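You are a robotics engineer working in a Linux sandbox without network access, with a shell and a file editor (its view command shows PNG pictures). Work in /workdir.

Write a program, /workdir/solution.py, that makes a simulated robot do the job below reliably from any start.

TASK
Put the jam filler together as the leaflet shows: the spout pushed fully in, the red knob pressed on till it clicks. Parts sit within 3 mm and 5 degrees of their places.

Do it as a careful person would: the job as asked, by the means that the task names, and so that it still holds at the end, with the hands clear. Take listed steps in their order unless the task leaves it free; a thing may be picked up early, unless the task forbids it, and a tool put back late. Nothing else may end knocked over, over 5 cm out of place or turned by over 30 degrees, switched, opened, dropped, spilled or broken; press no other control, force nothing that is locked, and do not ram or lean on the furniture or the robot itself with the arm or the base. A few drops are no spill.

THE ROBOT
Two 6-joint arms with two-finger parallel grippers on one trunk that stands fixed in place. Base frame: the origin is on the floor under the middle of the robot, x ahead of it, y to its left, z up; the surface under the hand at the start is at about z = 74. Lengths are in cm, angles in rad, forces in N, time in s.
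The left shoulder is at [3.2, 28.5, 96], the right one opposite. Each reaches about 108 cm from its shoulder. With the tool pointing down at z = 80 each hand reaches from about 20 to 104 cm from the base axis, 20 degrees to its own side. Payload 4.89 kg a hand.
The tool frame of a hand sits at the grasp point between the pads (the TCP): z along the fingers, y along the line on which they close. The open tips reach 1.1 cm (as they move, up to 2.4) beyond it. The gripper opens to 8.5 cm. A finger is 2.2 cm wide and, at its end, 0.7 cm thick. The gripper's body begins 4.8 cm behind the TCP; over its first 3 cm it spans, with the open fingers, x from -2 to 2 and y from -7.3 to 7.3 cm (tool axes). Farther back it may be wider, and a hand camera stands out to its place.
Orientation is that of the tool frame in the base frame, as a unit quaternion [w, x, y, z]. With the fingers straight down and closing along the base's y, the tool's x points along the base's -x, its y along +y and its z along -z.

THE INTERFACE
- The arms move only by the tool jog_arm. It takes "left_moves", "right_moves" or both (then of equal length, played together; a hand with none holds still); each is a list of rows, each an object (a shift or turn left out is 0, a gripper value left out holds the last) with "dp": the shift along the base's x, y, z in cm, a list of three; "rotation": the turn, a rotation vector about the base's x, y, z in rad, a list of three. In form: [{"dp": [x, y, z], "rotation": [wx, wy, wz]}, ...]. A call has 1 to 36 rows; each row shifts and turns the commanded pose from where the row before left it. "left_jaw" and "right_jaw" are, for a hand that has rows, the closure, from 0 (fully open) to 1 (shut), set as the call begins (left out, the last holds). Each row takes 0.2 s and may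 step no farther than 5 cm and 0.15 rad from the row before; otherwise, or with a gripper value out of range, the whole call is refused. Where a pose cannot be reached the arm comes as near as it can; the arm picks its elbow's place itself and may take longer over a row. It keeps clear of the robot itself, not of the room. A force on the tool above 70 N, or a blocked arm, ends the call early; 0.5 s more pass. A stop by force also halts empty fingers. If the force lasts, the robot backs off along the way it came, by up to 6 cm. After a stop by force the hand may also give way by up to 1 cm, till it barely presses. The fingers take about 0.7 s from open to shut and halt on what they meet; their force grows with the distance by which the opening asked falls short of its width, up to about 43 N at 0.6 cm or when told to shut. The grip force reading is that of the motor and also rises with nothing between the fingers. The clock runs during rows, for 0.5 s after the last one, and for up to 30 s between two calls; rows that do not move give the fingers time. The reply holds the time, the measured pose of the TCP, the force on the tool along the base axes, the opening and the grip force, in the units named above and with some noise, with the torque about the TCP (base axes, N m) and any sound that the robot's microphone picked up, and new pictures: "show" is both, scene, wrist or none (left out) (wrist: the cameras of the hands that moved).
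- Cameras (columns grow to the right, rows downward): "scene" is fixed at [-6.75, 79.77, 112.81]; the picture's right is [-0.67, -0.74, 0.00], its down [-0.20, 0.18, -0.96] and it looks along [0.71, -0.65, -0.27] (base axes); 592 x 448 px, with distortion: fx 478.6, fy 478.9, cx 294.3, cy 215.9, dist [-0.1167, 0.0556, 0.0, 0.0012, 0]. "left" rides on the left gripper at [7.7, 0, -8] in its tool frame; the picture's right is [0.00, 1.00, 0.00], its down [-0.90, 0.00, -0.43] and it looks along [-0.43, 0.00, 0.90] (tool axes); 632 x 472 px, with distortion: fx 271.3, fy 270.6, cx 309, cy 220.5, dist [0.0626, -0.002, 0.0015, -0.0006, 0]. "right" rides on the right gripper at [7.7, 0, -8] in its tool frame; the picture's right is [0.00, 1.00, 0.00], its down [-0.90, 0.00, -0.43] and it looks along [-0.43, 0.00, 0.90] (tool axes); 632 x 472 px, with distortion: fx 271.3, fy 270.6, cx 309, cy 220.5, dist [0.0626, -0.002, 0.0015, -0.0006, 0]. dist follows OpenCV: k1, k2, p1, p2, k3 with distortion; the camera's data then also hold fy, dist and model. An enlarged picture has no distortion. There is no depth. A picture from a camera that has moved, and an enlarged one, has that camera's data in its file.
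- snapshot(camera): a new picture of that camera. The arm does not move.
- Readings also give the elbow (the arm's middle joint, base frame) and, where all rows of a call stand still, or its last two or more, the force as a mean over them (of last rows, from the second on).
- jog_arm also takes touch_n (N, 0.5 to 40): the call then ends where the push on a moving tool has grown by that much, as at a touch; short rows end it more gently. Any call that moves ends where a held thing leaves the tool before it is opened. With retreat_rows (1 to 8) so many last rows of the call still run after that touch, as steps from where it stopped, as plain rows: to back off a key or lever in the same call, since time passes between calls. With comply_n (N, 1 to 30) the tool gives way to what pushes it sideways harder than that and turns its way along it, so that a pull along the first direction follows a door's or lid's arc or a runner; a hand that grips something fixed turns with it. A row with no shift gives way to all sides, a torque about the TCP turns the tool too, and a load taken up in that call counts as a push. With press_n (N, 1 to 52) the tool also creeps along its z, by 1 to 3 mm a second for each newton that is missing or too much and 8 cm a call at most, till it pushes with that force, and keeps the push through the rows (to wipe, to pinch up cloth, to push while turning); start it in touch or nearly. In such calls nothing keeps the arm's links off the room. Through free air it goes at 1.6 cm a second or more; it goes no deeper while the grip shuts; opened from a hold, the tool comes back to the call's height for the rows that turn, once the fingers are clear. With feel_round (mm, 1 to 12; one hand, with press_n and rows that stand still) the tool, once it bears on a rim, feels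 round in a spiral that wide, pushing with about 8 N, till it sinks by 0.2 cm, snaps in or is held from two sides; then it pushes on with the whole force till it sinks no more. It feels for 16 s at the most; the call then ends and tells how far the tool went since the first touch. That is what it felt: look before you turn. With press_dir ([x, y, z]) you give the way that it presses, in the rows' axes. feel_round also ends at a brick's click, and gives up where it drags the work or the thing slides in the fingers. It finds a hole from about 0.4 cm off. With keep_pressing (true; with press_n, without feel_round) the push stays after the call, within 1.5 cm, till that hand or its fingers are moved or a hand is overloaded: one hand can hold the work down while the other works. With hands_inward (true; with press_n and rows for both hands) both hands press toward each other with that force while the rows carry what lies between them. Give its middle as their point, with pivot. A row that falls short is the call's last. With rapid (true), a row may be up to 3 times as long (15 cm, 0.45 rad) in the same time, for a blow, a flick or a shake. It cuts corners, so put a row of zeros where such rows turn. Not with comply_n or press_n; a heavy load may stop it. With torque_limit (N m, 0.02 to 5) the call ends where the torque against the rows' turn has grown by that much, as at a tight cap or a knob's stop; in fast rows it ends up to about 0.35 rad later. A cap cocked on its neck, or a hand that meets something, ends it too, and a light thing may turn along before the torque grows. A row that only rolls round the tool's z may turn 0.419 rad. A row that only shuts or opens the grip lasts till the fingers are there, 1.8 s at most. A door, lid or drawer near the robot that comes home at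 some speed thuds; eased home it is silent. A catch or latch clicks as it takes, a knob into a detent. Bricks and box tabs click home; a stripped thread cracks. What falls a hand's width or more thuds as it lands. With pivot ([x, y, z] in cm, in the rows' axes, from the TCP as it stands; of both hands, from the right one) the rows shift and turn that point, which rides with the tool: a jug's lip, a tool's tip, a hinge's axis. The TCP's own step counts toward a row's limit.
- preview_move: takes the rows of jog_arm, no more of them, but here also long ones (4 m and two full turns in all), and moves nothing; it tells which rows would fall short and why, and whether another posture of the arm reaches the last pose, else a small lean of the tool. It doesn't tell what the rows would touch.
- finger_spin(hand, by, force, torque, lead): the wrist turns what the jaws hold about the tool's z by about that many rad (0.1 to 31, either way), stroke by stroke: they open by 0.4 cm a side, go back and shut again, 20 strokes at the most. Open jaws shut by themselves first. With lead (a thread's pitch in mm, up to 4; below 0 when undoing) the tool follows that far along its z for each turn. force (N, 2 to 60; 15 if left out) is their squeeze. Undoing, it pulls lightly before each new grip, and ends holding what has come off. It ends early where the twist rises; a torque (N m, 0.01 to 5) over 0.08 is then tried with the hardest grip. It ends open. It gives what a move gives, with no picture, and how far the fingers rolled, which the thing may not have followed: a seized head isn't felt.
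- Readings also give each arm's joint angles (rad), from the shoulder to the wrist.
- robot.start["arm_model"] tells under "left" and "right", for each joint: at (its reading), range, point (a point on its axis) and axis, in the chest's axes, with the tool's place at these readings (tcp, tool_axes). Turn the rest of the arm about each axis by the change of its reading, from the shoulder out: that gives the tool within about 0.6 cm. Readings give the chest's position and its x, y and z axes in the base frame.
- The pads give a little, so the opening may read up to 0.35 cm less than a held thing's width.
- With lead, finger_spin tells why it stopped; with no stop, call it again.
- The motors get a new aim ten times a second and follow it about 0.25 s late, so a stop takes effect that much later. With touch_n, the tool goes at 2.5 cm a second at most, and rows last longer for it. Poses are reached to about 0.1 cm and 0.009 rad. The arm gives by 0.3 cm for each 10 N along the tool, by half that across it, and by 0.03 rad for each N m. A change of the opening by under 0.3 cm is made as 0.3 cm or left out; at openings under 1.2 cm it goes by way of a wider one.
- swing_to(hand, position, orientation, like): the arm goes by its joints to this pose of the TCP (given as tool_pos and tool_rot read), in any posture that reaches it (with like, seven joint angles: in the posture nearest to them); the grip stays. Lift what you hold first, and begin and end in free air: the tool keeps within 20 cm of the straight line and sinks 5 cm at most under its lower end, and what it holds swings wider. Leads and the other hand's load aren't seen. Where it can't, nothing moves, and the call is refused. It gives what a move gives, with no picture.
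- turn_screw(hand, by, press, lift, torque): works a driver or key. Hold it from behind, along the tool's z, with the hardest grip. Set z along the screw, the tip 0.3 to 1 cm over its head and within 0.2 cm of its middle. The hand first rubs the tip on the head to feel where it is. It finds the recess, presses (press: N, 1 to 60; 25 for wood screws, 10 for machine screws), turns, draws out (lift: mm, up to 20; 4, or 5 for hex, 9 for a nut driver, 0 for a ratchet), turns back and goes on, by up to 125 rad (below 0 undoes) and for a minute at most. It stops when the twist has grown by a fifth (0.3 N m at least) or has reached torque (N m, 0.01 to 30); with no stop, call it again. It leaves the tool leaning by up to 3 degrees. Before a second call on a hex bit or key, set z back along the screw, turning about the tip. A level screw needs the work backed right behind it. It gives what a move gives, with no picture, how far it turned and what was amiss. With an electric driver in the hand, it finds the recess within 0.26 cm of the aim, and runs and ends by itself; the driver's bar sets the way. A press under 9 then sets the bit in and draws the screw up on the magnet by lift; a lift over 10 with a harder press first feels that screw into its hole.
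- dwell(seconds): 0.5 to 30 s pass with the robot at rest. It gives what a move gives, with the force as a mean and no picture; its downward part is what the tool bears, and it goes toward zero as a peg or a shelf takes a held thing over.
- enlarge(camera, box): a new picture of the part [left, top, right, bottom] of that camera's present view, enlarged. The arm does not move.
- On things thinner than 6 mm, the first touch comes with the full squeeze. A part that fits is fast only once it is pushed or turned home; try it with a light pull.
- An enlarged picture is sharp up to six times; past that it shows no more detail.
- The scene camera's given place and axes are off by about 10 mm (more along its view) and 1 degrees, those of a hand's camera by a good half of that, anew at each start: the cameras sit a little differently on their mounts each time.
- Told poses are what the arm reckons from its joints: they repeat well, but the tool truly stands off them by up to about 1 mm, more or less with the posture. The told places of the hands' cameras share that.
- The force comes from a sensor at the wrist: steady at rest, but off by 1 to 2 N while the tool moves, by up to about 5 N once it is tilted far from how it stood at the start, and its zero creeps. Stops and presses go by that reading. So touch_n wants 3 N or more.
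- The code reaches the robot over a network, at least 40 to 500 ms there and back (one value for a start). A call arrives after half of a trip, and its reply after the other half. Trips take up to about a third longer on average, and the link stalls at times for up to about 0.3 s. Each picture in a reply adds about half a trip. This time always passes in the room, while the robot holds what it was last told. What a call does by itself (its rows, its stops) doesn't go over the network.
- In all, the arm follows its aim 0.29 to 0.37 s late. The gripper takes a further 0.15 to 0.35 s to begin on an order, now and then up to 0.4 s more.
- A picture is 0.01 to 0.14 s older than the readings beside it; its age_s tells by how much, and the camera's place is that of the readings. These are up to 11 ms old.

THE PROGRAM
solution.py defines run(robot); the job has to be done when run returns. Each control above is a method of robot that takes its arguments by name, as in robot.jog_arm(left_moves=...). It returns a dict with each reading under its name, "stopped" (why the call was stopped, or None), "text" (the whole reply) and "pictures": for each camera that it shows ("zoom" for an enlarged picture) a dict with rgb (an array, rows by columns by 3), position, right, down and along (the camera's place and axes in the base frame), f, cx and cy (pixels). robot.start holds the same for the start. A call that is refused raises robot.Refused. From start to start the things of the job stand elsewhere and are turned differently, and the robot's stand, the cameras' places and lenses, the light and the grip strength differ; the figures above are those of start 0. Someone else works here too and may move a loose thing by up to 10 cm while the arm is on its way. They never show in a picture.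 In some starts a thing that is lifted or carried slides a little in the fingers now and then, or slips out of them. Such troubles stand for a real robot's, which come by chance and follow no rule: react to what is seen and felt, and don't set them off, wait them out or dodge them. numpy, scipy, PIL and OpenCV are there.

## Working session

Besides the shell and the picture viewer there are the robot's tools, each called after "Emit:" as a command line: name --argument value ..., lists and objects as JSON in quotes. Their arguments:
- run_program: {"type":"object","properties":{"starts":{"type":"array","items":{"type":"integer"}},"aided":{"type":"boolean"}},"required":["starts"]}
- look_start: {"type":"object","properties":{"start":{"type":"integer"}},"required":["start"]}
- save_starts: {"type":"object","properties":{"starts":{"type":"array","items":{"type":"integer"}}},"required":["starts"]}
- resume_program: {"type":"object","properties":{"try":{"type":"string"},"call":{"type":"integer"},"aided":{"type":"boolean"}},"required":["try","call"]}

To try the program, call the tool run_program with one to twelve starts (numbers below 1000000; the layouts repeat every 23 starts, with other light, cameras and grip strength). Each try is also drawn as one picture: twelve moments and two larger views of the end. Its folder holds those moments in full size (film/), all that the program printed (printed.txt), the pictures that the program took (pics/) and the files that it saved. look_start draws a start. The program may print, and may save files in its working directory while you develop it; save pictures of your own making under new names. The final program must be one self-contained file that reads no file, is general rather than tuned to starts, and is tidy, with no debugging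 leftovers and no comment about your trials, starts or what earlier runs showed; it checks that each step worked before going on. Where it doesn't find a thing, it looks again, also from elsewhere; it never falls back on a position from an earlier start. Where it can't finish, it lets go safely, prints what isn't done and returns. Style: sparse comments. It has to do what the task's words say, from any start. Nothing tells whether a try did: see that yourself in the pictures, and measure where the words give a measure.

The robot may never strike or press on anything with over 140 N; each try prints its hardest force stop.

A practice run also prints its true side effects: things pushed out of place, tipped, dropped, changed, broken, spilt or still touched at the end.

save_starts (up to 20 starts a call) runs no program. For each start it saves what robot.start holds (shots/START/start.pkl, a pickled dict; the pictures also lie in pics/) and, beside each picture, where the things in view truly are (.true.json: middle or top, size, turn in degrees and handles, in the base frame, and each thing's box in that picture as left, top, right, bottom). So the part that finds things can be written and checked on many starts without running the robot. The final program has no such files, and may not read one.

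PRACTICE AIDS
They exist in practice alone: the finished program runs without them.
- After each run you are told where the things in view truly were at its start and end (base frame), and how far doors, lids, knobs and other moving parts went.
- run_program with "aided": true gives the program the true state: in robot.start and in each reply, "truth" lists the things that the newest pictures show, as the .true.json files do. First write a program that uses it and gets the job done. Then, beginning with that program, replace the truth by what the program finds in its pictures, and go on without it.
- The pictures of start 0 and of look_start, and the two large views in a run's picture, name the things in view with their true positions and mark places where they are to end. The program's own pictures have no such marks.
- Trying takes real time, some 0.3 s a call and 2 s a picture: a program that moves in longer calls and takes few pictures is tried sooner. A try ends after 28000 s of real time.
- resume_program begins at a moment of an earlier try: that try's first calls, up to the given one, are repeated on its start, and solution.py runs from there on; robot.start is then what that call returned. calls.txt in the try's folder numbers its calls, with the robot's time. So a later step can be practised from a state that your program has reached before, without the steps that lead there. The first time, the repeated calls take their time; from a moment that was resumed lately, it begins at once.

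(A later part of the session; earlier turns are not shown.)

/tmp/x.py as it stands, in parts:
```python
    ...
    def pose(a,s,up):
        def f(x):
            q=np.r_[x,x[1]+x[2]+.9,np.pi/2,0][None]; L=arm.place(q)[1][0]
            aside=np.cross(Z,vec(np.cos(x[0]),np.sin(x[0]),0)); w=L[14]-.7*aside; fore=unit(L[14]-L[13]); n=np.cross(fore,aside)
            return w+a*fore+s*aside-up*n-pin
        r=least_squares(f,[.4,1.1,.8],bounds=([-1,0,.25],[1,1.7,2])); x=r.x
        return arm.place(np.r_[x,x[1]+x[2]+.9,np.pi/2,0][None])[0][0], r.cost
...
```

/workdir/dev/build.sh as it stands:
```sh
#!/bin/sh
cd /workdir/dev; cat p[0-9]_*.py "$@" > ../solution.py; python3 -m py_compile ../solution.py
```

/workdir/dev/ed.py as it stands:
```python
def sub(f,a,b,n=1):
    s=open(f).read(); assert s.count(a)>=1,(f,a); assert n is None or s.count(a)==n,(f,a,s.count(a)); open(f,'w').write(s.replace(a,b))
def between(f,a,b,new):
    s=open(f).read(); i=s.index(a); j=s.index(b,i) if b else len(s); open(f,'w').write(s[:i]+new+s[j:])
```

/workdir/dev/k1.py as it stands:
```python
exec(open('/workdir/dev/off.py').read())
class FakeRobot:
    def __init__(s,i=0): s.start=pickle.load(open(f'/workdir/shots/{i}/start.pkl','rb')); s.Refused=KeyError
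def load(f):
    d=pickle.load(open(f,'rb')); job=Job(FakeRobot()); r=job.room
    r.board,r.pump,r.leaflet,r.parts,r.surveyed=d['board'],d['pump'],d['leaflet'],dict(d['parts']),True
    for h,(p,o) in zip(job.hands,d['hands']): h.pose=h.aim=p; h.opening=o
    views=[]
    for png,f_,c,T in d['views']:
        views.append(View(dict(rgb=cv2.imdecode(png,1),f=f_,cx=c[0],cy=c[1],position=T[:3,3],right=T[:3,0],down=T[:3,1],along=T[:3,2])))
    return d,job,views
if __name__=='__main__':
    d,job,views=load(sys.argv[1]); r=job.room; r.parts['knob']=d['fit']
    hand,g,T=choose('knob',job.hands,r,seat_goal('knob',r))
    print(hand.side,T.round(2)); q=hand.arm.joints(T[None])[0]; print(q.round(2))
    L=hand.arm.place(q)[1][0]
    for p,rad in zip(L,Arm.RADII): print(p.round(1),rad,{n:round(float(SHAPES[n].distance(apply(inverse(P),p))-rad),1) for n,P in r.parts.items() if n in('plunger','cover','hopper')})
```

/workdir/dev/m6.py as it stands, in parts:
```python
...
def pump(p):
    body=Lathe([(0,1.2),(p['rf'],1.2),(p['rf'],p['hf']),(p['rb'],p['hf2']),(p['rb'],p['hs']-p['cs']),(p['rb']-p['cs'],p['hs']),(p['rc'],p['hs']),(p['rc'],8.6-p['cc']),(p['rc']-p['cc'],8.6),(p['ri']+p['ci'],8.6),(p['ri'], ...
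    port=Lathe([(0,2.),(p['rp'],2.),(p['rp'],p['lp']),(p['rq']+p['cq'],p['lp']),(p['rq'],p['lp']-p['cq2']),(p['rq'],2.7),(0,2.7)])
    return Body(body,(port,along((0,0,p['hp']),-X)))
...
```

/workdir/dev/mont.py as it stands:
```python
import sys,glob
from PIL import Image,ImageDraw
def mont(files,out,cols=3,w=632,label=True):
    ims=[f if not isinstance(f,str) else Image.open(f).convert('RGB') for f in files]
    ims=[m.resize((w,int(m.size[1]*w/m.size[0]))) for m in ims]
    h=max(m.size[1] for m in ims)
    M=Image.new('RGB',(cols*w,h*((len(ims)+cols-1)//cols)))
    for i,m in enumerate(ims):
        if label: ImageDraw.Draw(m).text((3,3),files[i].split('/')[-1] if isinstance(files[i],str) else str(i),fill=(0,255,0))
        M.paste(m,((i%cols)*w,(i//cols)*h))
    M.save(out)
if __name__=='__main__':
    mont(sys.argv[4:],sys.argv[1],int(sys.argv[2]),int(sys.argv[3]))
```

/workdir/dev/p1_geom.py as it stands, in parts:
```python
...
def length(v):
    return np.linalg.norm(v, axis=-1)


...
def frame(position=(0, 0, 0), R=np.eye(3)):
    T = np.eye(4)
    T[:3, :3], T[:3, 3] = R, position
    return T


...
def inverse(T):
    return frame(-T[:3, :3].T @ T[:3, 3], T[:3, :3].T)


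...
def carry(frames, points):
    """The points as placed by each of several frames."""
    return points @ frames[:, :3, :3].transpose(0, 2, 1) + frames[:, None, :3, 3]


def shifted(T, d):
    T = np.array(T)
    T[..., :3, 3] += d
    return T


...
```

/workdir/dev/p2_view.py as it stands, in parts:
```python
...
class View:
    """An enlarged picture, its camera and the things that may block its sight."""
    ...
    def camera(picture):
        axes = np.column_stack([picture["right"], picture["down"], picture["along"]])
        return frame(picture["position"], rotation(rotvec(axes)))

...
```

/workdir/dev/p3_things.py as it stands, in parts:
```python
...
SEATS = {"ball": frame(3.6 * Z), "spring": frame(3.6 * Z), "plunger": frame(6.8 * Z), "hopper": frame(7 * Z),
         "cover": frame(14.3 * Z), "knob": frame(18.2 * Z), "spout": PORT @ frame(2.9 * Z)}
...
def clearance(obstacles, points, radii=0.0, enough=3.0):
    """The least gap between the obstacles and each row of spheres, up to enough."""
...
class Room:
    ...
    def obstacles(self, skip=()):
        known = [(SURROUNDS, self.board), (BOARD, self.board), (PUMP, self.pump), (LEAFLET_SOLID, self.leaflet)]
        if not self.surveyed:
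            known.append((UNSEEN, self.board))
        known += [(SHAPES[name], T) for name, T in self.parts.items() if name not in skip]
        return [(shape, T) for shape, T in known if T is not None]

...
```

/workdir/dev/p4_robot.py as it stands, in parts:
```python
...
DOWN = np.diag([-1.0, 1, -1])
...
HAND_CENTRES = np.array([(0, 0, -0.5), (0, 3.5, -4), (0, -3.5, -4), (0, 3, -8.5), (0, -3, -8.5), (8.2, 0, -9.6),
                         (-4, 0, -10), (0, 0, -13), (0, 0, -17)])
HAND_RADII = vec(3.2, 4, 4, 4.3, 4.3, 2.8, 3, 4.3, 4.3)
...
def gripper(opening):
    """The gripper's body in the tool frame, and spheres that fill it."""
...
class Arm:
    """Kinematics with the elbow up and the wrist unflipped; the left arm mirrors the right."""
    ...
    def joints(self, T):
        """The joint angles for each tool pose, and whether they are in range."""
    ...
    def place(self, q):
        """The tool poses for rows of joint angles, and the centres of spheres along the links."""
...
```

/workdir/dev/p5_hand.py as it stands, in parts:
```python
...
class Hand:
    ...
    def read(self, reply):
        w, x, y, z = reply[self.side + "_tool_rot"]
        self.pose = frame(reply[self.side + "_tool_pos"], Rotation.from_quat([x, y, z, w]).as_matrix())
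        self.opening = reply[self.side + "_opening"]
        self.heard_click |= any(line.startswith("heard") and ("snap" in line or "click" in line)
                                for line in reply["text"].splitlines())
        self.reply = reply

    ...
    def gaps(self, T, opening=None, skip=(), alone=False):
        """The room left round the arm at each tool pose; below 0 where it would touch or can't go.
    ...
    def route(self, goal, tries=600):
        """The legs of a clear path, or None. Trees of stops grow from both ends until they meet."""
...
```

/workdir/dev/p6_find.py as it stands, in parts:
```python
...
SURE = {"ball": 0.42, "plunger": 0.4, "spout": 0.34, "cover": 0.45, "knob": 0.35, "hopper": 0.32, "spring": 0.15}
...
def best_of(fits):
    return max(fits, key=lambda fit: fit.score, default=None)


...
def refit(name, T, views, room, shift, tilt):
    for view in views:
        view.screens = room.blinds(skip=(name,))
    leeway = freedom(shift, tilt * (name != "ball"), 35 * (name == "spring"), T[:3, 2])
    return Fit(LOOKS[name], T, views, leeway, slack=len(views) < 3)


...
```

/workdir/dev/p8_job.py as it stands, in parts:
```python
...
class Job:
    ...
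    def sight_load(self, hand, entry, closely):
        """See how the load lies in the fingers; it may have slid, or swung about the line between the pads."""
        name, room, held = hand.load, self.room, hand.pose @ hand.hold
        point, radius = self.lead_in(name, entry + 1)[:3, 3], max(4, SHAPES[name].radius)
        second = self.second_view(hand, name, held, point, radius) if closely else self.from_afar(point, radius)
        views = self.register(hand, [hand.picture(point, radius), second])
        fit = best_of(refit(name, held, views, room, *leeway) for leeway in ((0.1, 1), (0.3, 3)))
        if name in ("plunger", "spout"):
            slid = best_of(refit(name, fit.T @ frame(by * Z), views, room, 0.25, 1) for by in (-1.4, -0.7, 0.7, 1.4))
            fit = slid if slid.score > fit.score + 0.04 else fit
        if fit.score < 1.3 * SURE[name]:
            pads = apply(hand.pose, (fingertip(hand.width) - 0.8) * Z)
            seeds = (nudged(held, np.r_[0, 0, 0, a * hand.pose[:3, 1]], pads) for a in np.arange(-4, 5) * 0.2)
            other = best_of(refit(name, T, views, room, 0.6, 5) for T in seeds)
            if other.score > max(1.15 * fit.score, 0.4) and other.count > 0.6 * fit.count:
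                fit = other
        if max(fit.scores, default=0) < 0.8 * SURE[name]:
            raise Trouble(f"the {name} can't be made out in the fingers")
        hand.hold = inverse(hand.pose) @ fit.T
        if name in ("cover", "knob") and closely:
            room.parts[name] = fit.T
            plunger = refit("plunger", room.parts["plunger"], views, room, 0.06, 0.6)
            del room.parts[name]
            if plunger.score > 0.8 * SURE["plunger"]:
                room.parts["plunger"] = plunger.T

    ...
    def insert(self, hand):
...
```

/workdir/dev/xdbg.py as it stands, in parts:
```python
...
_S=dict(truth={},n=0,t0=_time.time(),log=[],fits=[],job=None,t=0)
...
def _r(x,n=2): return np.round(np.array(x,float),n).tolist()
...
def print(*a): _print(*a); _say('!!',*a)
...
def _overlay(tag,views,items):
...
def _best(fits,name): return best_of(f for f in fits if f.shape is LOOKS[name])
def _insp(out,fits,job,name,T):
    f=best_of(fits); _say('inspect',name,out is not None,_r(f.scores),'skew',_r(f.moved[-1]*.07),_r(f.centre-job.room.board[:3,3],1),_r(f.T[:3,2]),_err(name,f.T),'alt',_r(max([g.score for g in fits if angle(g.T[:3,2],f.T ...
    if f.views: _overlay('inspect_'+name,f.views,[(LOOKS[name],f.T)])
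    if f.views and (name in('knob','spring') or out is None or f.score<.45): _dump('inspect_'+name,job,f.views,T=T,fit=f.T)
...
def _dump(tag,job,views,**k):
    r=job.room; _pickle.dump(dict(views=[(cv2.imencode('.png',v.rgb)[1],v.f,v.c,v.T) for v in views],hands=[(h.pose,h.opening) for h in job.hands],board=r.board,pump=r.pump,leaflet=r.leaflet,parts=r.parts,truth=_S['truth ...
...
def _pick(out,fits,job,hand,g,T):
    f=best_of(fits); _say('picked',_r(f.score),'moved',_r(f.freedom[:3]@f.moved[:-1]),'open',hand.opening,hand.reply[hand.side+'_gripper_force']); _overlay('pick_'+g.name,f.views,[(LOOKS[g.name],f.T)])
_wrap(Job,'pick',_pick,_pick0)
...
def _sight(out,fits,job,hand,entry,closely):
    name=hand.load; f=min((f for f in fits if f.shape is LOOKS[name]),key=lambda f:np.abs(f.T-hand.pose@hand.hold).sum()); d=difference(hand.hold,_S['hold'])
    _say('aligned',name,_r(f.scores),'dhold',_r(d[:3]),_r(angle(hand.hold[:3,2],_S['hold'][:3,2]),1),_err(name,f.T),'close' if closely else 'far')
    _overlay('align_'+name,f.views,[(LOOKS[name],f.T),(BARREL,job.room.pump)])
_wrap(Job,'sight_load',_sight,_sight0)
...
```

```bash
cd /workdir; python3 - <<'EOF'
import sys; sys.path.insert(0,'/workdir/dev')
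from ed import *
sub('/workdir/dev/p8_job.py','''        fit = best_of(refit(name, held, views, room, *leeway) for leeway in ((0.1, 1), (0.3, 3)))
        if name in ("plunger", "spout"):
            slid = best_of(refit(name, fit.T @ frame(by * Z), views, room, 0.25, 1) for by in (-1.4, -0.7, 0.7, 1.4))
            fit = slid if slid.score > fit.score + 0.04 else fit
''','''        fits = [refit(name, held, views, room, *leeway) for leeway in ((0.1, 1), (0.3, 3))]
        if name in ("plunger", "spout"):
            fits += [refit(name, best_of(fits).T @ frame(by * Z), views, room, 0.25, 1) for by in (-0.7, 0.7, -1.4, 1.4)]
        fit = next(fit for fit in fits if fit.score > best_of(fits).score - 0.03)
''')
sub('/workdir/dev/xdbg.py',"'skew',_r(f.moved[-1]*.07),","")
sub('/workdir/dev/xdbg.py',"f.moved[:-1]","f.moved")
sub('/workdir/dev/xdbg.py',"""def _insp(out,fits,job,name,T):
    f=best_of(fits);""","""def _insp(out,fits,job,name,T):
    f=min(fits,key=lambda fit:(0.55 * SURE[name] - fit.score) * fit.count);""")
sub('/workdir/dev/xdbg.py',"""    _overlay('align_'+name,f.views,""","""    if name in('ball','spring','plunger') and closely: _dump('align_'+name,job,f.views,T=hand.pose@_S['hold'],fit=f.T)
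    _overlay('align_'+name,f.views,""")
EOF
dev/build.sh xdbg.py
```

```text
(no output)
```

Emit:
run_program --starts '[174,162,163,164,167,169,175,178]' --aided true

```text
start 174: the program ran to its end; ended at 581 s after 224 calls; force stops 0; side effects: none; picture: runs/028_start174/film.png
truly, at the start (base frame, cm): valve ball middle [69.0, -3.0, 77.0], turned -90.0 degrees; return spring middle [79.2, -0.5, 76.8], turned -105.0 degrees; plunger middle [84.0, -4.0, 81.5], turned -90.0 degrees; jam hopper middle [87.3, -33.1, 79.2], turned -141.0 degrees; hopper cover middle [67.0, -42.6, 76.2], turned -47.0 degrees; filling spout middle [67.5, -14.9, 77.2], turned 175.0 degrees; palm knob middle [86.5, 9.8, 76.7], turned -164.0 degrees; leaflet middle [75.5, 36.6, 87.3], turned -90.0 degrees; filler board middle [76.5, -16.0, 75.7], turned -90.0 degrees; filler pump middle [79.5, -16.0, 79.5], turned -90.0 degrees
truly, at the end (base frame, cm): valve ball middle [81.0, -16.0, 78.8], turned -99.0 degrees; return spring middle [81.0, -16.0, 80.4], turned -121.0 degrees; plunger middle [81.0, -16.0, 88.3], turned -99.0 degrees; jam hopper middle [81.0, -15.9, 86.2], turned -124.0 degrees; hopper cover middle [81.1, -16.0, 90.9], turned -16.0 degrees; filling spout middle [73.9, -16.0, 79.7], turned -39.0 degrees; palm knob middle [81.0, -16.0, 95.0], turned 166.0 degrees; leaflet middle [75.5, 36.6, 87.3], turned -90.0 degrees

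start 162: the program ran to its end; ended at 696 s after 252 calls; force stops 0; side effects: none; picture: runs/028_start162/film.png
truly, at the start (base frame, cm): valve ball middle [74.0, 7.0, 77.0], turned -90.0 degrees; return spring middle [79.7, 10.2, 76.8], turned -28.0 degrees; plunger middle [89.0, 6.0, 81.5], turned -90.0 degrees; jam hopper middle [90.7, -25.8, 79.2], turned -117.0 degrees; hopper cover middle [74.5, -30.8, 76.6], turned -148.0 degrees; filling spout middle [72.5, -4.9, 77.2], turned 169.0 degrees; palm knob middle [87.5, 14.5, 76.7], turned 18.0 degrees; filler pump middle [84.5, -6.0, 79.5], turned -90.0 degrees; filler board middle [81.5, -6.0, 75.7], turned -90.0 degrees
truly, at the end (base frame, cm): valve ball middle [86.0, -6.1, 78.8], turned 11.0 degrees; return spring middle [86.0, -6.1, 80.4], turned -35.0 degrees; plunger middle [86.0, -6.0, 88.3], turned -90.0 degrees; jam hopper middle [86.0, -5.9, 86.2], turned -114.0 degrees; hopper cover middle [86.0, -6.0, 90.9], turned 103.0 degrees; filling spout middle [78.9, -6.1, 79.7], turned -60.0 degrees; palm knob middle [86.0, -6.0, 95.0], turned 18.0 degrees

start 163: the program ran to its end; ended at 682 s after 247 calls; force stops 0; side effects: none; picture: runs/028_start163/film.png
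truly, at the start (base frame, cm): valve ball middle [74.0, 7.0, 77.0], turned -90.0 degrees; return spring middle [76.4, 11.1, 76.8], turned -73.0 degrees; plunger middle [89.0, 6.0, 81.5], turned -90.0 degrees; jam hopper middle [98.8, -27.5, 77.7], turned -115.0 degrees; hopper cover middle [72.6, -32.3, 76.3], turned -140.0 degrees; filling spout middle [72.5, -4.9, 77.2], turned 175.0 degrees; palm knob middle [85.8, 18.8, 76.7], turned -8.0 degrees; leaflet middle [78.7, 45.1, 87.3], turned -85.0 degrees
truly, at the end (base frame, cm): valve ball middle [86.0, -6.0, 78.8], turned -18.0 degrees; return spring middle [86.0, -6.0, 80.4], turned -43.0 degrees; plunger middle [86.0, -6.0, 88.3], turned -90.0 degrees; jam hopper middle [86.0, -6.1, 86.2], turned -2.0 degrees; hopper cover middle [86.0, -6.0, 90.9], turned 121.0 degrees; filling spout middle [78.9, -6.0, 79.7], turned 72.0 degrees; palm knob middle [86.0, -6.0, 95.0], turned -66.0 degrees

start 164: the program ran to its end; ended at 209 s after 83 calls; force stops 0; side effects: none; picture: runs/028_start164/film.png
truly, at the start (base frame, cm): valve ball middle [64.0, -3.0, 77.0], turned -90.0 degrees; return spring middle [87.1, 3.2, 75.0], turned 90.0 degrees; plunger middle [79.0, -4.0, 81.5], turned -90.0 degrees; jam hopper middle [83.0, -34.2, 79.2], turned 153.0 degrees; hopper cover middle [66.3, -39.1, 76.6], turned 38.0 degrees; filling spout middle [62.5, -14.9, 77.2], turned 173.0 degrees; palm knob middle [57.2, 2.9, 75.5], turned 144.0 degrees; leaflet middle [75.5, 35.0, 87.3], turned -83.0 degrees; filler pump middle [74.5, -16.0, 79.5], turned -90.0 degrees; filler board middle [71.5, -16.0, 75.7], turned -90.0 degrees
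truly, at the end (base frame, cm): valve ball middle [64.0, -3.0, 77.0], turned -90.0 degrees; return spring middle [87.1, 3.2, 75.0], turned 90.0 degrees; plunger middle [79.0, -4.0, 81.5], turned -90.0 degrees; jam hopper middle [83.0, -34.2, 79.2], turned 153.0 degrees; hopper cover middle [66.3, -39.1, 76.6], turned 38.0 degrees; filling spout middle [62.5, -14.9, 77.2], turned 173.0 degrees; palm knob middle [57.2, 2.9, 75.5], turned 144.0 degrees; leaflet middle [75.5, 35.0, 87.3], turned -83.0 degrees
the ball can't be taken where it lies
the ball can't be taken where it lies
the ball can't be taken where it lies
the ball can't be taken where it lies
the ball can't be taken where it lies
the ball can't be taken where it lies
the ball can't be taken where it lies
Stopped: the ball could not be fitted. Not fitted: ball, spring, plunger, hopper, cover, knob, spout.

start 167: the program ran to its end; ended at 644 s after 231 calls; force stops 0; side effects: none; picture: runs/028_start167/film.png
truly, at the start (base frame, cm): valve ball middle [74.0, 7.0, 77.0], turned -90.0 degrees; return spring middle [67.9, 19.0, 75.6], turned 57.0 degrees; plunger middle [89.0, 6.0, 81.5], turned -90.0 degrees; jam hopper middle [90.8, -31.0, 79.2], turned 12.0 degrees; hopper cover middle [72.9, -22.6, 76.6], turned 144.0 degrees; filling spout middle [72.5, -4.9, 77.2], turned 170.0 degrees; palm knob middle [79.4, 13.9, 76.7], turned -26.0 degrees
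truly, at the end (base frame, cm): valve ball middle [86.1, -6.0, 78.8], turned -99.0 degrees; return spring middle [86.0, -6.0, 80.4], turned 42.0 degrees; plunger middle [86.0, -6.0, 88.3], turned -90.0 degrees; jam hopper middle [86.1, -6.0, 86.2], turned 32.0 degrees; hopper cover middle [86.1, -6.0, 90.9], turned 24.0 degrees; filling spout middle [78.9, -6.0, 79.7], turned 73.0 degrees; palm knob middle [86.0, -6.0, 95.0], turned 5.0 degrees

start 169: the program ran to its end; ended at 741 s after 213 calls; force stops 0; side effects: none; picture: runs/028_start169/film.png
truly, at the start (base frame, cm): valve ball middle [69.0, 7.0, 77.0], turned -90.0 degrees; return spring middle [80.4, 16.9, 76.8], turned -43.0 degrees; plunger middle [84.0, 6.0, 81.5], turned -90.0 degrees; jam hopper middle [83.3, -38.6, 77.8], turned -179.0 degrees; hopper cover middle [67.1, -22.4, 76.6], turned -169.0 degrees; filling spout middle [67.5, -4.9, 77.2], turned 177.0 degrees; palm knob middle [76.4, 5.3, 76.7], turned -116.0 degrees; filler pump middle [79.5, -6.0, 79.5], turned -90.0 degrees; filler board middle [76.5, -6.0, 75.7], turned -90.0 degrees; leaflet middle [83.2, 45.7, 87.3], turned -90.0 degrees
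truly, at the end (base frame, cm): valve ball middle [81.0, -6.1, 78.8], turned -100.0 degrees; return spring middle [81.0, -6.1, 80.4], turned -33.0 degrees; plunger middle [81.0, -6.0, 88.3], turned -155.0 degrees; jam hopper middle [81.1, -6.0, 86.2], turned 34.0 degrees; hopper cover middle [67.1, -22.4, 76.6], turned -169.0 degrees; filling spout middle [67.6, -4.9, 77.2], turned 180.0 degrees; palm knob middle [76.1, 5.4, 76.7], turned -118.0 degrees; filler pump middle [79.5, -6.0, 79.5], turned -90.0 degrees; filler board middle [76.5, -6.0, 75.7], turned -90.0 degrees; steel tray middle [117.5, -14.5, 76.1], turned -91.0 degrees; small ridged block middle [116.4, 2.6, 74.6], turned -115.0 degrees; small piece of dough middle [113.1, 10.0, 74.9]
the plunger slipped out of the fingers
the plunger is not where it was
the plunger is not where it was
no clear way for the right arm
no clear way for the right arm
no clear way for the right arm
no clear way for the right arm
no clear way for the right arm
no clear way for the right arm
no clear way for the right arm
Stopped: the cover could not be fitted. Not fitted: cover, knob, spout.
no clear way for the right arm

start 175: the program ran to its end; ended at 782 s after 293 calls; force stops 0; side effects: none; picture: runs/028_start175/film.png
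truly, at the start (base frame, cm): valve ball middle [69.0, 2.0, 77.0], turned -90.0 degrees; return spring middle [90.5, 8.1, 75.6], turned -7.0 degrees; plunger middle [84.0, 1.0, 81.5], turned -90.0 degrees; jam hopper middle [88.9, -28.7, 79.2], turned -45.0 degrees; hopper cover middle [69.1, -31.3, 76.6], turned -177.0 degrees; filling spout middle [67.5, -9.9, 77.2], turned 171.0 degrees; palm knob middle [82.8, 10.9, 76.7], turned 25.0 degrees; leaflet middle [79.5, 39.4, 87.3], turned -96.0 degrees; filler pump middle [79.5, -11.0, 79.5], turned -90.0 degrees; filler board middle [76.5, -11.0, 75.7], turned -90.0 degrees
truly, at the end (base frame, cm): valve ball middle [80.9, -11.0, 78.8], turned -110.0 degrees; return spring middle [81.0, -11.0, 80.4], turned -13.0 degrees; plunger middle [81.0, -11.0, 88.3], turned -20.0 degrees; jam hopper middle [81.0, -11.1, 86.2], turned -30.0 degrees; hopper cover middle [81.1, -11.0, 90.9], turned -166.0 degrees; filling spout middle [73.9, -11.0, 79.7], turned 34.0 degrees; palm knob middle [81.0, -11.0, 95.0], turned 16.0 degrees
the hopper slipped out of the fingers
the hopper slipped out of the fingers

start 178: the program ran to its end; ended at 857 s after 299 calls; force stops 0; side effects: none; picture: runs/028_start178/film.png
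truly, at the start (base frame, cm): valve ball middle [64.0, 7.0, 77.0], turned -90.0 degrees; return spring middle [69.8, 4.3, 76.8], turned 1.0 degrees; plunger middle [79.0, 6.0, 81.5], turned -90.0 degrees; jam hopper middle [89.6, -25.6, 77.7], turned 145.0 degrees; hopper cover middle [63.2, -28.7, 76.6], turned -23.0 degrees; filling spout middle [62.5, -4.9, 77.2], turned 177.0 degrees; palm knob middle [68.2, 24.0, 75.7], turned 166.0 degrees; leaflet middle [74.9, 46.6, 87.3], turned -92.0 degrees; filler pump middle [74.5, -6.0, 79.5], turned -90.0 degrees; filler board middle [71.5, -6.0, 75.7], turned -90.0 degrees
truly, at the end (base frame, cm): valve ball middle [76.0, -6.0, 78.8], turned -38.0 degrees; return spring middle [76.0, -6.0, 80.4], turned -61.0 degrees; plunger middle [76.0, -6.0, 88.3], turned -99.0 degrees; jam hopper middle [76.0, -6.0, 86.2], turned -36.0 degrees; hopper cover middle [76.0, -6.0, 90.9], turned -3.0 degrees; filling spout middle [68.9, -6.0, 79.7], turned 71.0 degrees; palm knob middle [76.0, -6.0, 95.0], turned 126.0 degrees
the ball can't be taken where it lies
the ball can't be taken where it lies
the ball can't be taken where it lies
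no clear way for the hopper
```

```bash
cd /workdir; cut -c1-220 runs/028_start164/dbg.txt | head -30; echo; cut -c1-200 runs/028_start178/dbg.txt | head -24;  python3 -W ignore dev/lg.py runs/028_start169
```

```text
[38 63s] stock {'ball': ([-12.0, 13.0, 1.8], 0), 'plunger': ([2.9, 12.0, 6.3], 0), 'spout': ([-13.6, 1.1, 2.0], 90), 'cover': ([-9.7, -23.1, 1.4], 0), 'knob': ([-18.8, 18.8, 0.4], 3), 'hopper': ([7.0, -18.1, 4.0], 0), 's
[38 63s]   likely {'ball': 0.65, 'plunger': 0.46, 'spout': 0.21, 'cover': 0.81, 'knob': 0.8, 'hopper': 0.66, 'spring': 0.08}
[41 99s] scene [0.52, 0.53, 0.53, 0.53, 0.53, 0.52, 0.47, 0.47, 0.46, 0.47, 0.47, 0.47] [0.215, -1.038, -0.054, 0.011, -0.008, 0.006] pump [75.99, -15.97, 75.3]
[44 109s]    miss left [0.11, 0.02, 0.1] [-0.001, -0.005, -0.002] 9 {'pace': 4.2}
[45 109s] inspect ball True [0.85, 0.86] [-11.9, 12.9, 1.7] [0.0, 0.0, 1.0] err[0.06, -0.09, -0.03] tilt 0/0 alt 0.0
[45 109s]   last fit [0.85, 0.86]
[45 109s] !! the ball can't be taken where it lies
[47 113s]   watch [(0.81, 304, [0.04, -0.17, 0.01])] 
[47 113s] seated ball False err[11.99, -12.97, 1.9] tilt 0/0
[48 120s]    miss left [-0.09, 0.04, -0.1] [-0.002, -0.001, -0.0] 20 {'pace': 4.2}
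[51 126s] inspect ball True [0.89, 0.86] [-11.9, 12.9, 1.6] [0.0, 0.0, 1.0] err[0.09, -0.02, -0.07] tilt 0/0 alt 0.0
[51 126s]   last fit [0.89, 0.86]
[51 126s] !! the ball can't be taken where it lies
[53 130s]   watch [(0.84, 307, [0.02, -0.14, 0.0])] 
[53 130s] seated ball False err[11.99, -12.97, 1.9] tilt 0/0
[56 140s]    miss left [0.05, -0.07, 0.1] [0.001, 0.001, -0.001] 13 {'pace': 4.2}
[57 140s] inspect ball True [0.89, 0.84] [-11.9, 12.9, 1.7] [0.0, 0.0, 1.0] err[0.08, -0.02, -0.05] tilt 0/0 alt 0.0
[57 140s]   last fit [0.89, 0.84]
[57 140s] !! the ball can't be taken where it lies
[59 145s]   watch [(0.82, 308, [0.01, -0.12, 0.0])] 
[59 145s] seated ball False err[11.99, -12.97, 1.9] tilt 0/0
[60 150s]    miss left [0.06, 0.07, -0.12] [-0.005, -0.001, 0.001] 17 {'pace': 4.2}
[63 154s] inspect ball True [0.86, 0.78] [-11.9, 12.9, 1.7] [0.0, 0.0, 1.0] err[0.07, -0.03, -0.03] tilt 0/0 alt 0.0
[63 154s]   last fit [0.86, 0.85]
[63 154s] !! the ball can't be taken where it lies
[65 159s]   watch [(0.82, 303, [0.01, -0.15, 0.0])] 
[65 159s] seated ball False err[11.99, -12.97, 1.9] tilt 0/0
[67 169s]    miss left [-0.04, 0.07, 0.15] [-0.0, 0.0, 0.002] 19 {'pace': 4.2}
[70 173s] inspect ball True [0.88, 0.79] [-11.9, 12.9, 1.7] [0.0, 0.0, 1.0] err[0.09, -0.03, -0.02] tilt 0/0 alt 0.0
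[70 173s]   last fit [0.88, 0.79]

[38 60s] stock {'ball': ([-12.1, 13.0, 1.8], 0), 'plunger': ([2.9, 12.0, 6.3], 0), 'spout': ([-13.6, 1.1, 2.0], 90), 'cover': ([-12.9, -22.7, 1.4], 0), 'knob': ([-7.8, 30.1, 0.2], 9), 'hopper': ([13.6
[38 60s]   likely {'ball': 0.61, 'plunger': 0.53, 'spout': 0.24, 'cover': 0.83, 'knob': 0.63, 'hopper': 0.53, 'spring': 0.17}
[41 94s] scene [0.51, 0.5, 0.51, 0.51, 0.5, 0.51, 0.37, 0.37, 0.37, 0.37, 0.37, 0.37] [1.244, 1.277, -1.911, 0.005, -0.008, 0.006] pump [75.99, -6.04, 75.19]
[45 104s] inspect ball True [0.79, 0.87] [-12.0, 13.0, 1.7] [0.0, 0.0, 1.0] err[-0.02, -0.07, -0.12] tilt 0/0 alt 0.0
[45 104s]   last fit [0.79, 0.86]
[45 104s] !! the ball can't be taken where it lies
[47 110s]   watch [(0.85, 305, [-0.07, -0.12, -0.01])] 
[47 110s] seated ball False err[11.99, -13.04, 1.79] tilt 0/0
[48 118s]    miss left [-0.05, -0.12, -0.02] [-0.0, 0.0, 0.001] 17 {'pace': 4.2}
[51 122s] inspect ball True [0.84, 0.81] [-12.0, 13.0, 1.7] [0.0, 0.0, 1.0] err[0.02, -0.09, -0.1] tilt 0/0 alt 0.0
[51 122s]   last fit [0.86, 0.81]
[51 122s] !! the ball can't be taken where it lies
[52 130s]    miss left [-0.06, 0.16, -0.06] [0.002, 0.005, 0.001] 12 {'pace': 4.2}
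[53 130s]   watch [(0.84, 308, [-0.07, -0.13, -0.01])] 
[53 130s] seated ball False err[11.99, -13.04, 1.79] tilt 0/0
[54 138s]    miss left [0.19, -0.02, 0.08] [0.005, 0.002, -0.001] 18 {'pace': 4.2}
[56 142s]    miss left [-0.15, 0.03, -0.1] [-0.003, -0.004, -0.005] 9 {'pace': 4.2}
[57 142s] inspect ball True [0.86, 0.81] [-11.9, 12.9, 1.7] [0.0, 0.0, 1.0] err[0.05, -0.1, -0.12] tilt 0/0 alt 0.0
[57 142s]   last fit [0.86, 0.81]
[57 142s] !! the ball can't be taken where it lies
[59 148s]   watch [(0.83, 308, [-0.08, -0.13, -0.01])] 
[59 148s] seated ball False err[11.99, -13.04, 1.79] tilt 0/0
[60 154s]    miss left [0.11, 0.01, 0.08] [-0.003, -0.003, -0.001] 23 {'pace': 4.2}
[63 157s] inspect ball True [0.83, 0.8] [-12.0, 13.0, 1.7] [0.0, 0.0, 1.0] err[0.01, -0.08, -0.08] tilt 0/0 alt 0.0
== 028_start169
[38 56s] stock ball,plunger,spout,cover,knob,hopper,spring
[105 261s]    jog right F [0.2,0.0,-1.3] open 0.0 row 10 (right hand): the held thing left the tool []
[106 264s]   last fit [0.52]
[106 264s] !! the plunger slipped out of the fingers
[109 268s] seated plunger False [0.05,0.09] [0.23,-0.32,-0.79] 6.9 err[2.23,-14.42,11.47] tilt 7/93
[114 282s] inspect plunger False [0.29,0.31] [-0.2,7.4,3.2] [-1.0,-0.0,-0.0] err[1.82,-6.68,2.4] tilt 90/93 alt 0.28
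[125 310s] stock plunger,spout,cover,knob,hopper
[131 355s] inspect plunger True [0.58,0.41] [-2.6,14.3,1.3] [0.14,0.99,0.01] err[-0.58,0.22,0.49] tilt 89/93 alt 0.4
[131 355s] plan plunger:left w1.2 th-60 sp2 p1.7 z[-0.1,-0.5,-0.9]
[134 372s]   last fit [0.25]
[134 372s] !! the plunger is not where it was
[138 382s] seated plunger False [0.07,0.08] [-0.24,-0.04,0.17] 4.8 err[1.77,-14.14,12.44] tilt 5/93
[143 394s] inspect plunger True [0.58,0.38] [-2.5,14.3,1.2] [0.14,0.99,0.01] err[-0.5,0.22,0.36] tilt 89/93 alt 0.39
[143 394s] plan plunger:left w1.2 th-60 sp2 p1.7 z[-0.1,-0.5,-0.9]
[146 410s]   last fit [0.23]
[146 410s] !! the plunger is not where it was
[150 419s] seated plunger False [0.11,0.07] [-0.45,-0.01,0.01] 1.1 err[1.55,-14.11,12.27] tilt 1/93
[155 433s] inspect plunger True [0.61,0.49] [-2.5,14.3,1.1] [0.15,0.99,-0.01] err[-0.45,0.21,0.28] tilt 91/93 alt 0.0
[155 433s] plan plunger:left w1.2 th-60 sp2 p1.7 z[-0.1,-0.5,-0.9]
[162 451s] picked 0.52 moved [0.4,-0.07,0.0] open 1.16 28.9
[181 503s] plan hopper:right w4.12 th80 sp2 p1.1 z[-0.0,-0.3,-0.9]
[201 553s]   last fit [0.69,0.59]
[201 553s] !! no clear way for the right arm
[203 553s] seated cover False [0.28,0.3] [-0.04,-0.19,-0.35] 0.7 err[13.86,16.21,13.91] tilt 1/0
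[203 553s]   last fit [0.27,0.23]
[203 553s] !! no clear way for the right arm
[205 553s] seated cover False [0.24,0.36] [-0.38,-0.25,-0.08] 2.4 err[13.52,16.15,14.18] tilt 2/0
[205 553s]   last fit [0.24,0.36]
[205 553s] !! no clear way for the right arm
[207 553s] seated cover False [0.4,0.31] [0.12,-0.31,-0.38] 1.3 err[14.02,16.09,13.88] tilt 1/0
[207 553s]   last fit [0.29,0.26]
[207 553s] !! no clear way for the right arm
[209 553s] seated cover False [0.5,0.31] [-0.02,-0.11,-0.32] 0.0 err[13.89,16.29,13.94] tilt 0/0
[209 553s]   last fit [0.5,0.31]
[209 553s] !! no clear way for the right arm
[211 553s] seated cover False [0.22,0.35] [-0.26,-0.35,-0.16] 2.1 err[13.64,16.05,14.1] tilt 2/0
[211 553s]   last fit [0.22,0.35]
[211 553s] !! no clear way for the right arm
[213 553s] seated cover False [0.47,0.3] [0.06,-0.19,-0.36] 0.6 err[13.96,16.21,13.9] tilt 1/0
[213 553s]   last fit [0.47,0.3]
[213 553s] !! no clear way for the right arm
[213 553s]   last fit [0.47,0.3]
[213 553s] !! Stopped: the cover could not be fitted. Not fitted: cover,knob,spout.
[213 553s]   last fit [0.47,0.3]
[213 553s] !! no clear way for the right arm
[213 553s] end
```

```bash
cd /workdir; python3 -W ignore dev/lg.py runs/028_start17[458] runs/028_start16[237]; ls runs/028_start164 runs/028_start169
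```

```text
== 028_start174
[38 66s] stock ball,plunger,spout,cover,knob,hopper,spring
[114 294s]    miss right [0.01,0.01,-0.28] [-0.002,-0.001,-0.001] 7 {'pace': 4.2}
[189 498s]    miss right [-0.13,0.01,-0.33] [-0.008,0.0,-0.006] 9 {'pace': 4.2}
[224 580s] end
== 028_start175
[38 57s] stock ball,plunger,spout,cover,knob,hopper,spring
[59 132s] aligned ball [0.43,0.29] dhold [0.02,-0.0,0.01] 0.0 err[0.01,0.04,-0.17] tilt 0/0 close
[71 166s] plan spring:right w2.1 th-20 sp2 p1.1 z[0.3,0.1,-0.9]
[79 200s] picked 0.2 moved [0.28,-0.0,0.01] open 2.04 39.8
[96 252s]    miss left [-0.02,-0.26,0.07] [-0.0,-0.002,0.003] 27 {'pace': 4.2}
[130 328s]    jog right F [-0.6,0.6,-0.3] open 0.0 row 4 (right hand): the held thing left the tool []
[131 330s]   last fit [0.56]
[131 330s] !! the hopper slipped out of the fingers
[134 333s] seated hopper False [0.09,0.04] [0.22,0.27,-0.94] 0.6 err[-5.41,17.91,6.16] tilt 1/61
[138 349s] inspect hopper False [0.08,0.12] [4.0,-17.0,3.4] [0.15,-0.89,0.42] err[-1.61,0.61,-0.53] tilt 65/61 alt 0.08
[150 382s] stock spout,cover,knob,hopper
[162 441s]    jog right F [0.1,0.0,-0.1] open 0.0 row 12 (right hand): the held thing left the tool []
[163 444s]   last fit [0.56]
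[163 444s] !! the hopper slipped out of the fingers
[166 447s] seated hopper False [0.07,0.06] [0.06,-0.19,-0.06] 1.3 err[-8.87,7.76,7.64] tilt 1/72
[170 456s] inspect hopper False [0.07,0.14] [3.0,-15.9,4.1] [0.9,0.07,0.43] err[-5.97,-7.99,0.78] tilt 65/72 alt 0.08
[182 487s] stock spout,cover,knob,hopper
[186 528s] plan hopper:right w4.12 th80 sp2 p1.5 z[-0.0,0.4,-0.9]
[293 782s] end
== 028_start178
[38 60s] stock ball,plunger,spout,cover,knob,hopper,spring
[45 104s]   last fit [0.79,0.86]
[45 104s] !! the ball can't be taken where it lies
[47 110s] seated ball False err[11.99,-13.04,1.79] tilt 0/0
[51 122s]   last fit [0.86,0.81]
[51 122s] !! the ball can't be taken where it lies
[53 130s] seated ball False err[11.99,-13.04,1.79] tilt 0/0
[57 142s]   last fit [0.86,0.81]
[57 142s] !! the ball can't be taken where it lies
[59 148s] seated ball False err[11.99,-13.04,1.79] tilt 0/0
[96 242s] picked 0.16 moved [0.13,0.12,0.01] open 2.03 29.9
[138 350s] plan hopper:right w4.12 th80 sp2 p1.5 z[0.3,-0.4,-0.9]
[150 389s] aligned hopper [0.72] dhold [0.11,-0.01,-0.52] 27.4 err[0.06,-0.08,0.03] tilt 27/27 far
[150 389s]   last fit [0.1]
[150 389s] !! no clear way for the hopper
[155 416s] set down
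[159 425s] seated hopper False [0.05,0.08] [0.18,-0.12,-1.08] 4.3 err[11.46,11.95,6.11] tilt 4/61
[164 437s] plan hopper:right w0.4 th40 sp2 p0.6 z[0.3,-0.1,-0.9]
[221 593s] plan knob:right w3.6 th150 sp2 p2.1 z[0.0,0.2,-1.0]
[233 659s] set down
[237 668s] plan knob:right w3.6 th-30 sp2 p0.4 z[0.7,-0.5,-0.5]
[299 857s] end
== 028_start162
[38 62s] stock ball,plunger,spout,cover,knob,hopper,spring
[136 363s] aligned hopper [0.67] dhold [0.02,-0.26,1.23] 4.2 err[0.02,-0.01,0.03] tilt 4/4 far
[179 486s]    miss right [-0.0,0.05,-0.32] [0.002,-0.006,0.005] 15 {'pace': 4.2}
[252 696s] end
== 028_start163
[38 61s] stock ball,plunger,spout,cover,knob,hopper,spring
[87 218s]    jog right F [0.1,0.3,0.1] open 2.04 row 12 (right hand): touch []
[88 225s]    jog right F [1.0,1.1,0.7] open 2.04 row 3 (right hand): it sank and bears again,or is held from two sides ['the right tool went since the first touch: [-0.18
[109 280s] aligned plunger [0.66] dhold [0.46,-0.05,0.72] 0.6 err[-0.12,-0.02,-0.75] tilt 1/0 far
[113 289s] aligned plunger [0.74,0.74] dhold [-0.39,-0.03,-0.69] 0.4 err[-0.04,0.0,0.02] tilt 0/0 close
[130 344s] plan hopper:right w4.12 th80 sp2 p1.5 z[0.2,-0.4,-0.9]
[208 583s]    miss left [-0.06,0.05,-0.3] [0.003,0.001,-0.005] 4 {'pace': 4.2}
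[236 653s] aligned spout [0.57,0.35] dhold [0.19,-0.01,-0.08] 0.3 err[-0.14,-0.04,0.01] tilt 90/90 far
[247 682s] end
== 028_start167
[38 70s] stock ball,plunger,spout,cover,knob,hopper,spring
[59 153s] aligned ball [0.52,0.28] dhold [0.01,-0.0,-0.03] 0.0 err[0.05,0.07,0.07] tilt 0/1 close
[78 223s] picked 0.19 moved [-0.01,0.08,0.01] open 2.04 38.8
[192 538s]    miss right [-0.0,0.0,-0.26] [0.002,0.006,-0.001] 5 {'pace': 4.2}
[231 644s] end
runs/028_start164:
bore_ball_47.pkl
bore_ball_53.pkl
bore_ball_59.pkl
bore_ball_65.pkl
bore_ball_72.pkl
bore_ball_78.pkl
calls.txt
dbg.txt
film
film.png
o038_stock.jpg
o041_scene.jpg
o045_inspect_ball.jpg
o045_trouble.jpg
o047_seated_ball.jpg
o051_inspect_ball.jpg
o051_trouble.jpg
o053_seated_ball.jpg
o057_inspect_ball.jpg
o057_trouble.jpg
o059_seated_ball.jpg
o063_inspect_ball.jpg
o063_trouble.jpg
o065_seated_ball.jpg
o070_inspect_ball.jpg
o070_trouble.jpg
o072_seated_ball.jpg
o076_inspect_ball.jpg
o076_trouble.jpg
o078_seated_ball.jpg
o082_inspect_ball.jpg
o082_trouble.jpg
pics
printed.txt
solution.py

runs/028_start169:
bore_ball_65.pkl
bore_spring_92.pkl
calls.txt
d059_align_ball.pkl
d071_inspect_spring.pkl
d085_align_spring.pkl
d114_inspect_plunger.pkl
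d168_align_plunger.pkl
dbg.txt
film
film.png
o038_stock.jpg
o041_scene.jpg
o045_inspect_ball.jpg
o053_pick_ball.jpg
o056_align_ball.jpg
o059_align_ball.jpg
o065_seated_ball.jpg
o071_inspect_spring.jpg
o078_pick_spring.jpg
o081_align_spring.jpg
o085_align_spring.jpg
o092_seated_spring.jpg
o096_inspect_plunger.jpg
o104_pick_plunger.jpg
o106_trouble.jpg
o109_seated_plunger.jpg
o114_inspect_plunger.jpg
o125_stock.jpg
o131_inspect_plunger.jpg
o134_trouble.jpg
o138_seated_plunger.jpg
o143_inspect_plunger.jpg
o146_trouble.jpg
o150_seated_plunger.jpg
o155_inspect_plunger.jpg
o162_pick_plunger.jpg
o165_align_plunger.jpg
o168_align_plunger.jpg
o175_seated_plunger.jpg
o181_inspect_hopper.jpg
o188_pick_hopper.jpg
o192_align_hopper.jpg
o195_align_hopper.jpg
o201_seated_hopper.jpg
o201_trouble.jpg
o203_seated_cover.jpg
o203_trouble.jpg
o205_seated_cover.jpg
o205_trouble.jpg
o207_seated_cover.jpg
o207_trouble.jpg
o209_seated_cover.jpg
o209_trouble.jpg
o211_seated_cover.jpg
o211_trouble.jpg
o213_seated_cover.jpg
o213_trouble.jpg
pics
printed.txt
solution.py
```

```bash
cd /workdir/runs/028_start169; sed -n 192,204p calls.txt | cut -c1-260; ls pics | tail -22; python3 ../../dev/mont.py /tmp/m.png 1 1264 o131_inspect_plunger.jpg o155_inspect_plunger.jpg o201_seated_hopper.jpg; ls film
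```

```text
192 532.5 s enlarge
193 541.0 s jog_arm
194 541.1 s enlarge
195 541.3 s enlarge
196 545.6 s jog_arm
197 549.5 s jog_arm
198 551.0 s jog_arm
199 553.3 s jog_arm
200 560.4 s enlarge
201 560.6 s enlarge
202 590.7 s enlarge
203 590.9 s enlarge
204 619.0 s enlarge
240_zoom.json
240_zoom.png
241_zoom.json
241_zoom.png
242_zoom.json
242_zoom.png
243_zoom.json
243_zoom.png
245_zoom.json
245_zoom.png
246_zoom.json
246_zoom.png
247_zoom.json
247_zoom.png
248_zoom.json
248_zoom.png
250_zoom.json
250_zoom.png
251_zoom.json
251_zoom.png
252_zoom.json
252_zoom.png
00_0s.png
01_22s.png
02_43s.png
03_101s.png
04_134s.png
05_166s.png
06_219s.png
07_264s.png
08_370s.png
09_468s.png
10_560s.png
11_741s.png
```

View /tmp/m.png

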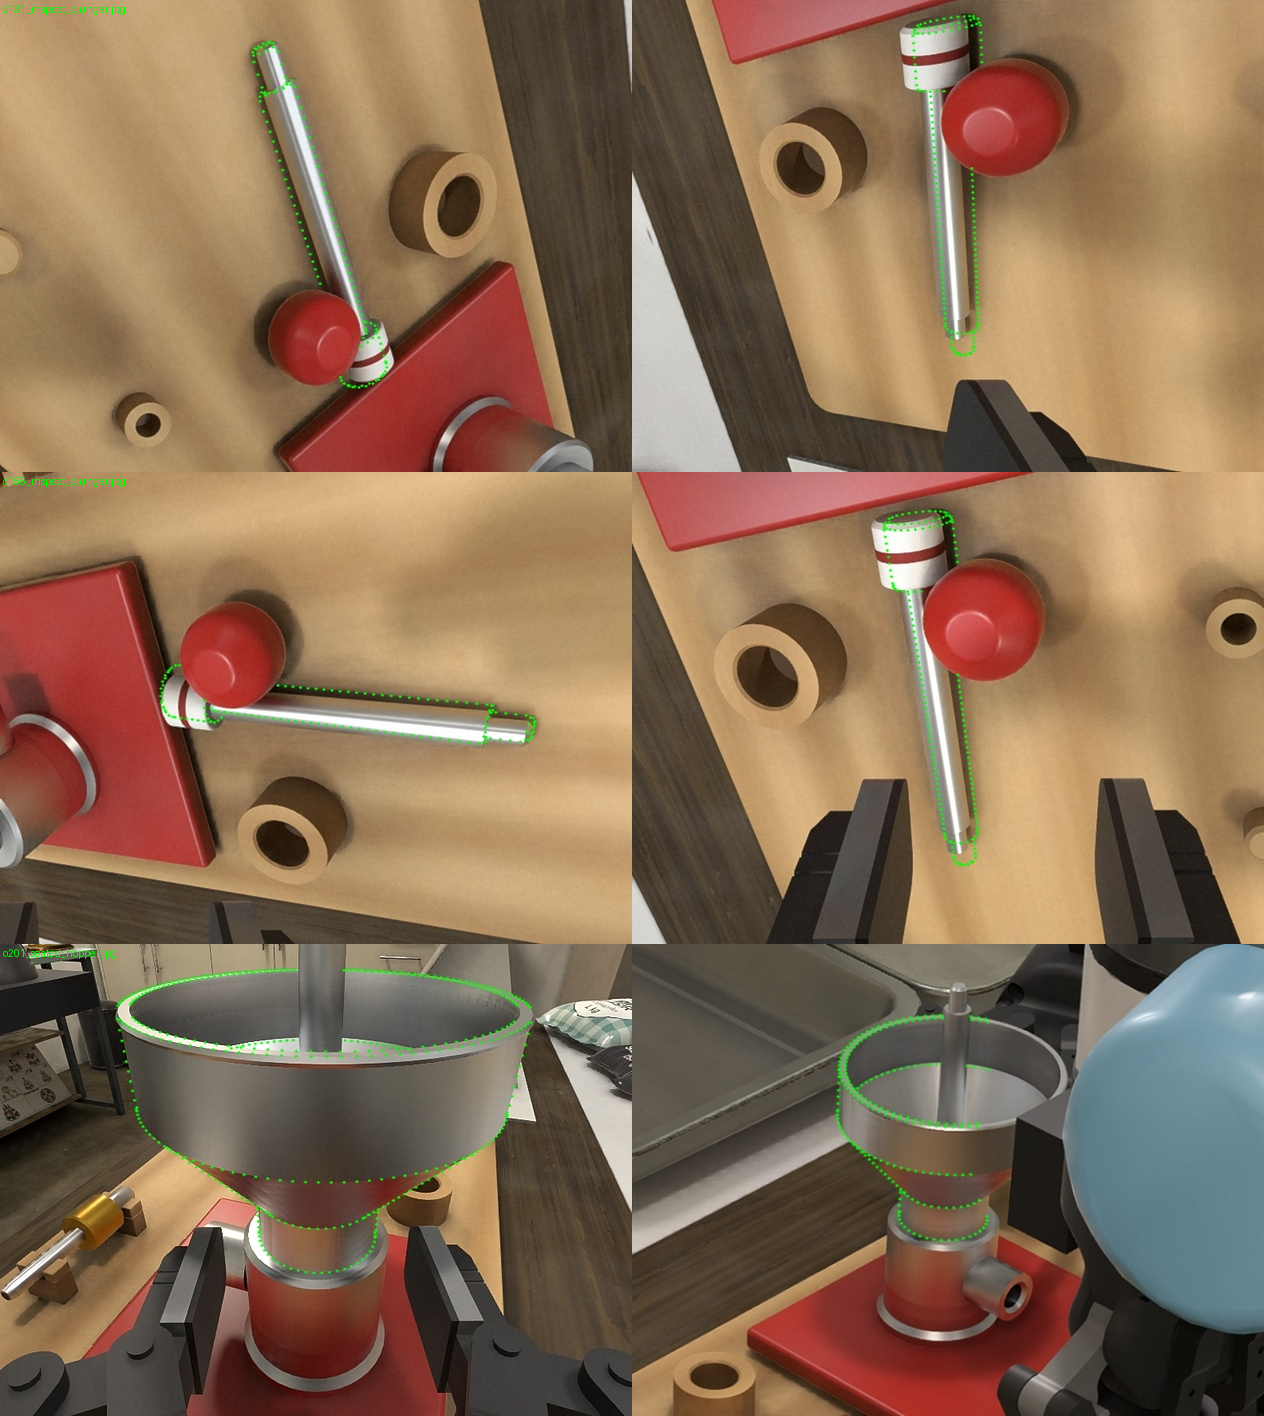

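```bash
cd /workdir; cat > /tmp/k4.py <<'EOF'
exec(open('/workdir/dev/k1.py').read().split("if __name__")[0])
import time
np.set_printoptions(precision=2,suppress=True,linewidth=160)
d,job,views=load('runs/028_start169/d168_align_plunger.pkl'); room=job.room
job=Job(FakeRobot(8)) if 0 else job
for n in('plunger','hopper'): room.parts[n]=room.pump@SEATS[n]
R,L=job.right,job.left
pic=json.load(open('runs/028_start169/pics/251_zoom.json')); pic2=json.load(open('runs/028_start169/pics/252_zoom.json'))
if length(np.array(pic['position'])-room.pump[:3,3])>50: pic=pic2
pic['rgb']=None
T=View.camera(pic)@inverse(R.camera.lens); print(T)
R.pose=R.aim=T; R.opening=5.3; L.pose=L.aim=frame(L.arm.base + L.arm.mirror * (34, 10, 12), DOWN); L.opening=8.5
q,ok=R.arm.joints(T[None]); print(q,ok,R.gaps(T[None]))
def parts(T):
    q,ok=R.arm.joints(T[None]); links=R.arm.place(q)[1]; hand=carry(T[None],HAND_CENTRES)
    folded=length(hand[:, :, None] - links[:, None, 9:17]) - HAND_RADII[:, None] - 5.5
    _,p,r=gripper(5.3); ob=room.obstacles()
    return ok,q[0],'links',np.array([clearance([o],links,Arm.RADII+1)[0] for o in ob]),'fold',folded.min().round(2),'grip',np.array([clearance([o],carry(T[None],p),r)[0] for o in ob])
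print(list(room.parts))
for v in (0*Z,Z,2*Z,-T[:3,2],-2*T[:3,2],-4*T[:3,2]): print(*parts(shifted(T,v)))
home=frame(R.arm.base + R.arm.mirror * (34, 10, 12), DOWN)
for k in range(3):
    t0=time.time(); r=R.route(home); print(r and len(r),time.time()-t0)
EOF
python3 -W ignore /tmp/k4.py
```

```text
[[ -0.03   0.94  -0.33  82.6 ]
 [  0.09   0.33   0.94 -10.43]
 [  1.     0.    -0.09  83.79]
 [  0.     0.     0.     1.  ]]
[[-0.05  1.57  0.    0.24  0.4   0.22]] [False] [-9.]
['ball', 'spring', 'spout', 'cover', 'knob', 'hopper', 'plunger']
[False] [-0.05  1.57  0.    0.24  0.4   0.22] links [3. 3. 3. 3. 3. 3. 3. 3. 3. 3. 3.] fold 8.84 grip [3.   3.   1.33 3.   3.   2.85 3.   3.   3.   0.79 2.7 ]
[False] [-0.05  1.56  0.    0.23  0.4   0.22] links [3. 3. 3. 3. 3. 3. 3. 3. 3. 3. 3.] fold 8.84 grip [3.   3.   1.95 3.   3.   3.   3.   3.   3.   0.15 2.77]
[False] [-0.05  1.55  0.    0.21  0.4   0.22] links [3. 3. 3. 3. 3. 3. 3. 3. 3. 3. 3.] fold 8.83 grip [ 3.    3.    2.39  3.    3.    3.    3.    3.    3.   -0.08  2.89]
[False] [-0.06  1.57  0.    0.23  0.42  0.21] links [3. 3. 3. 3. 3. 3. 3. 3. 3. 3. 3.] fold 8.82 grip [3.   3.   2.09 3.   3.   3.   3.   3.   3.   1.3  3.  ]
[False] [-0.07  1.57  0.    0.23  0.43  0.2 ] links [3. 3. 3. 3. 3. 3. 3. 3. 3. 3. 3.] fold 8.8 grip [3.   3.   2.98 3.   3.   3.   3.   3.   3.   1.88 3.  ]
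[False] [-0.1   1.57  0.    0.21  0.45  0.19] links [3. 3. 3. 3. 3. 3. 3. 3. 3. 3. 3.] fold 8.76 grip [3. 3. 3. 3. 3. 3. 3. 3. 3. 3. 3.]
None 12.057311773300171
None 14.062762260437012
None 13.264819145202637
```

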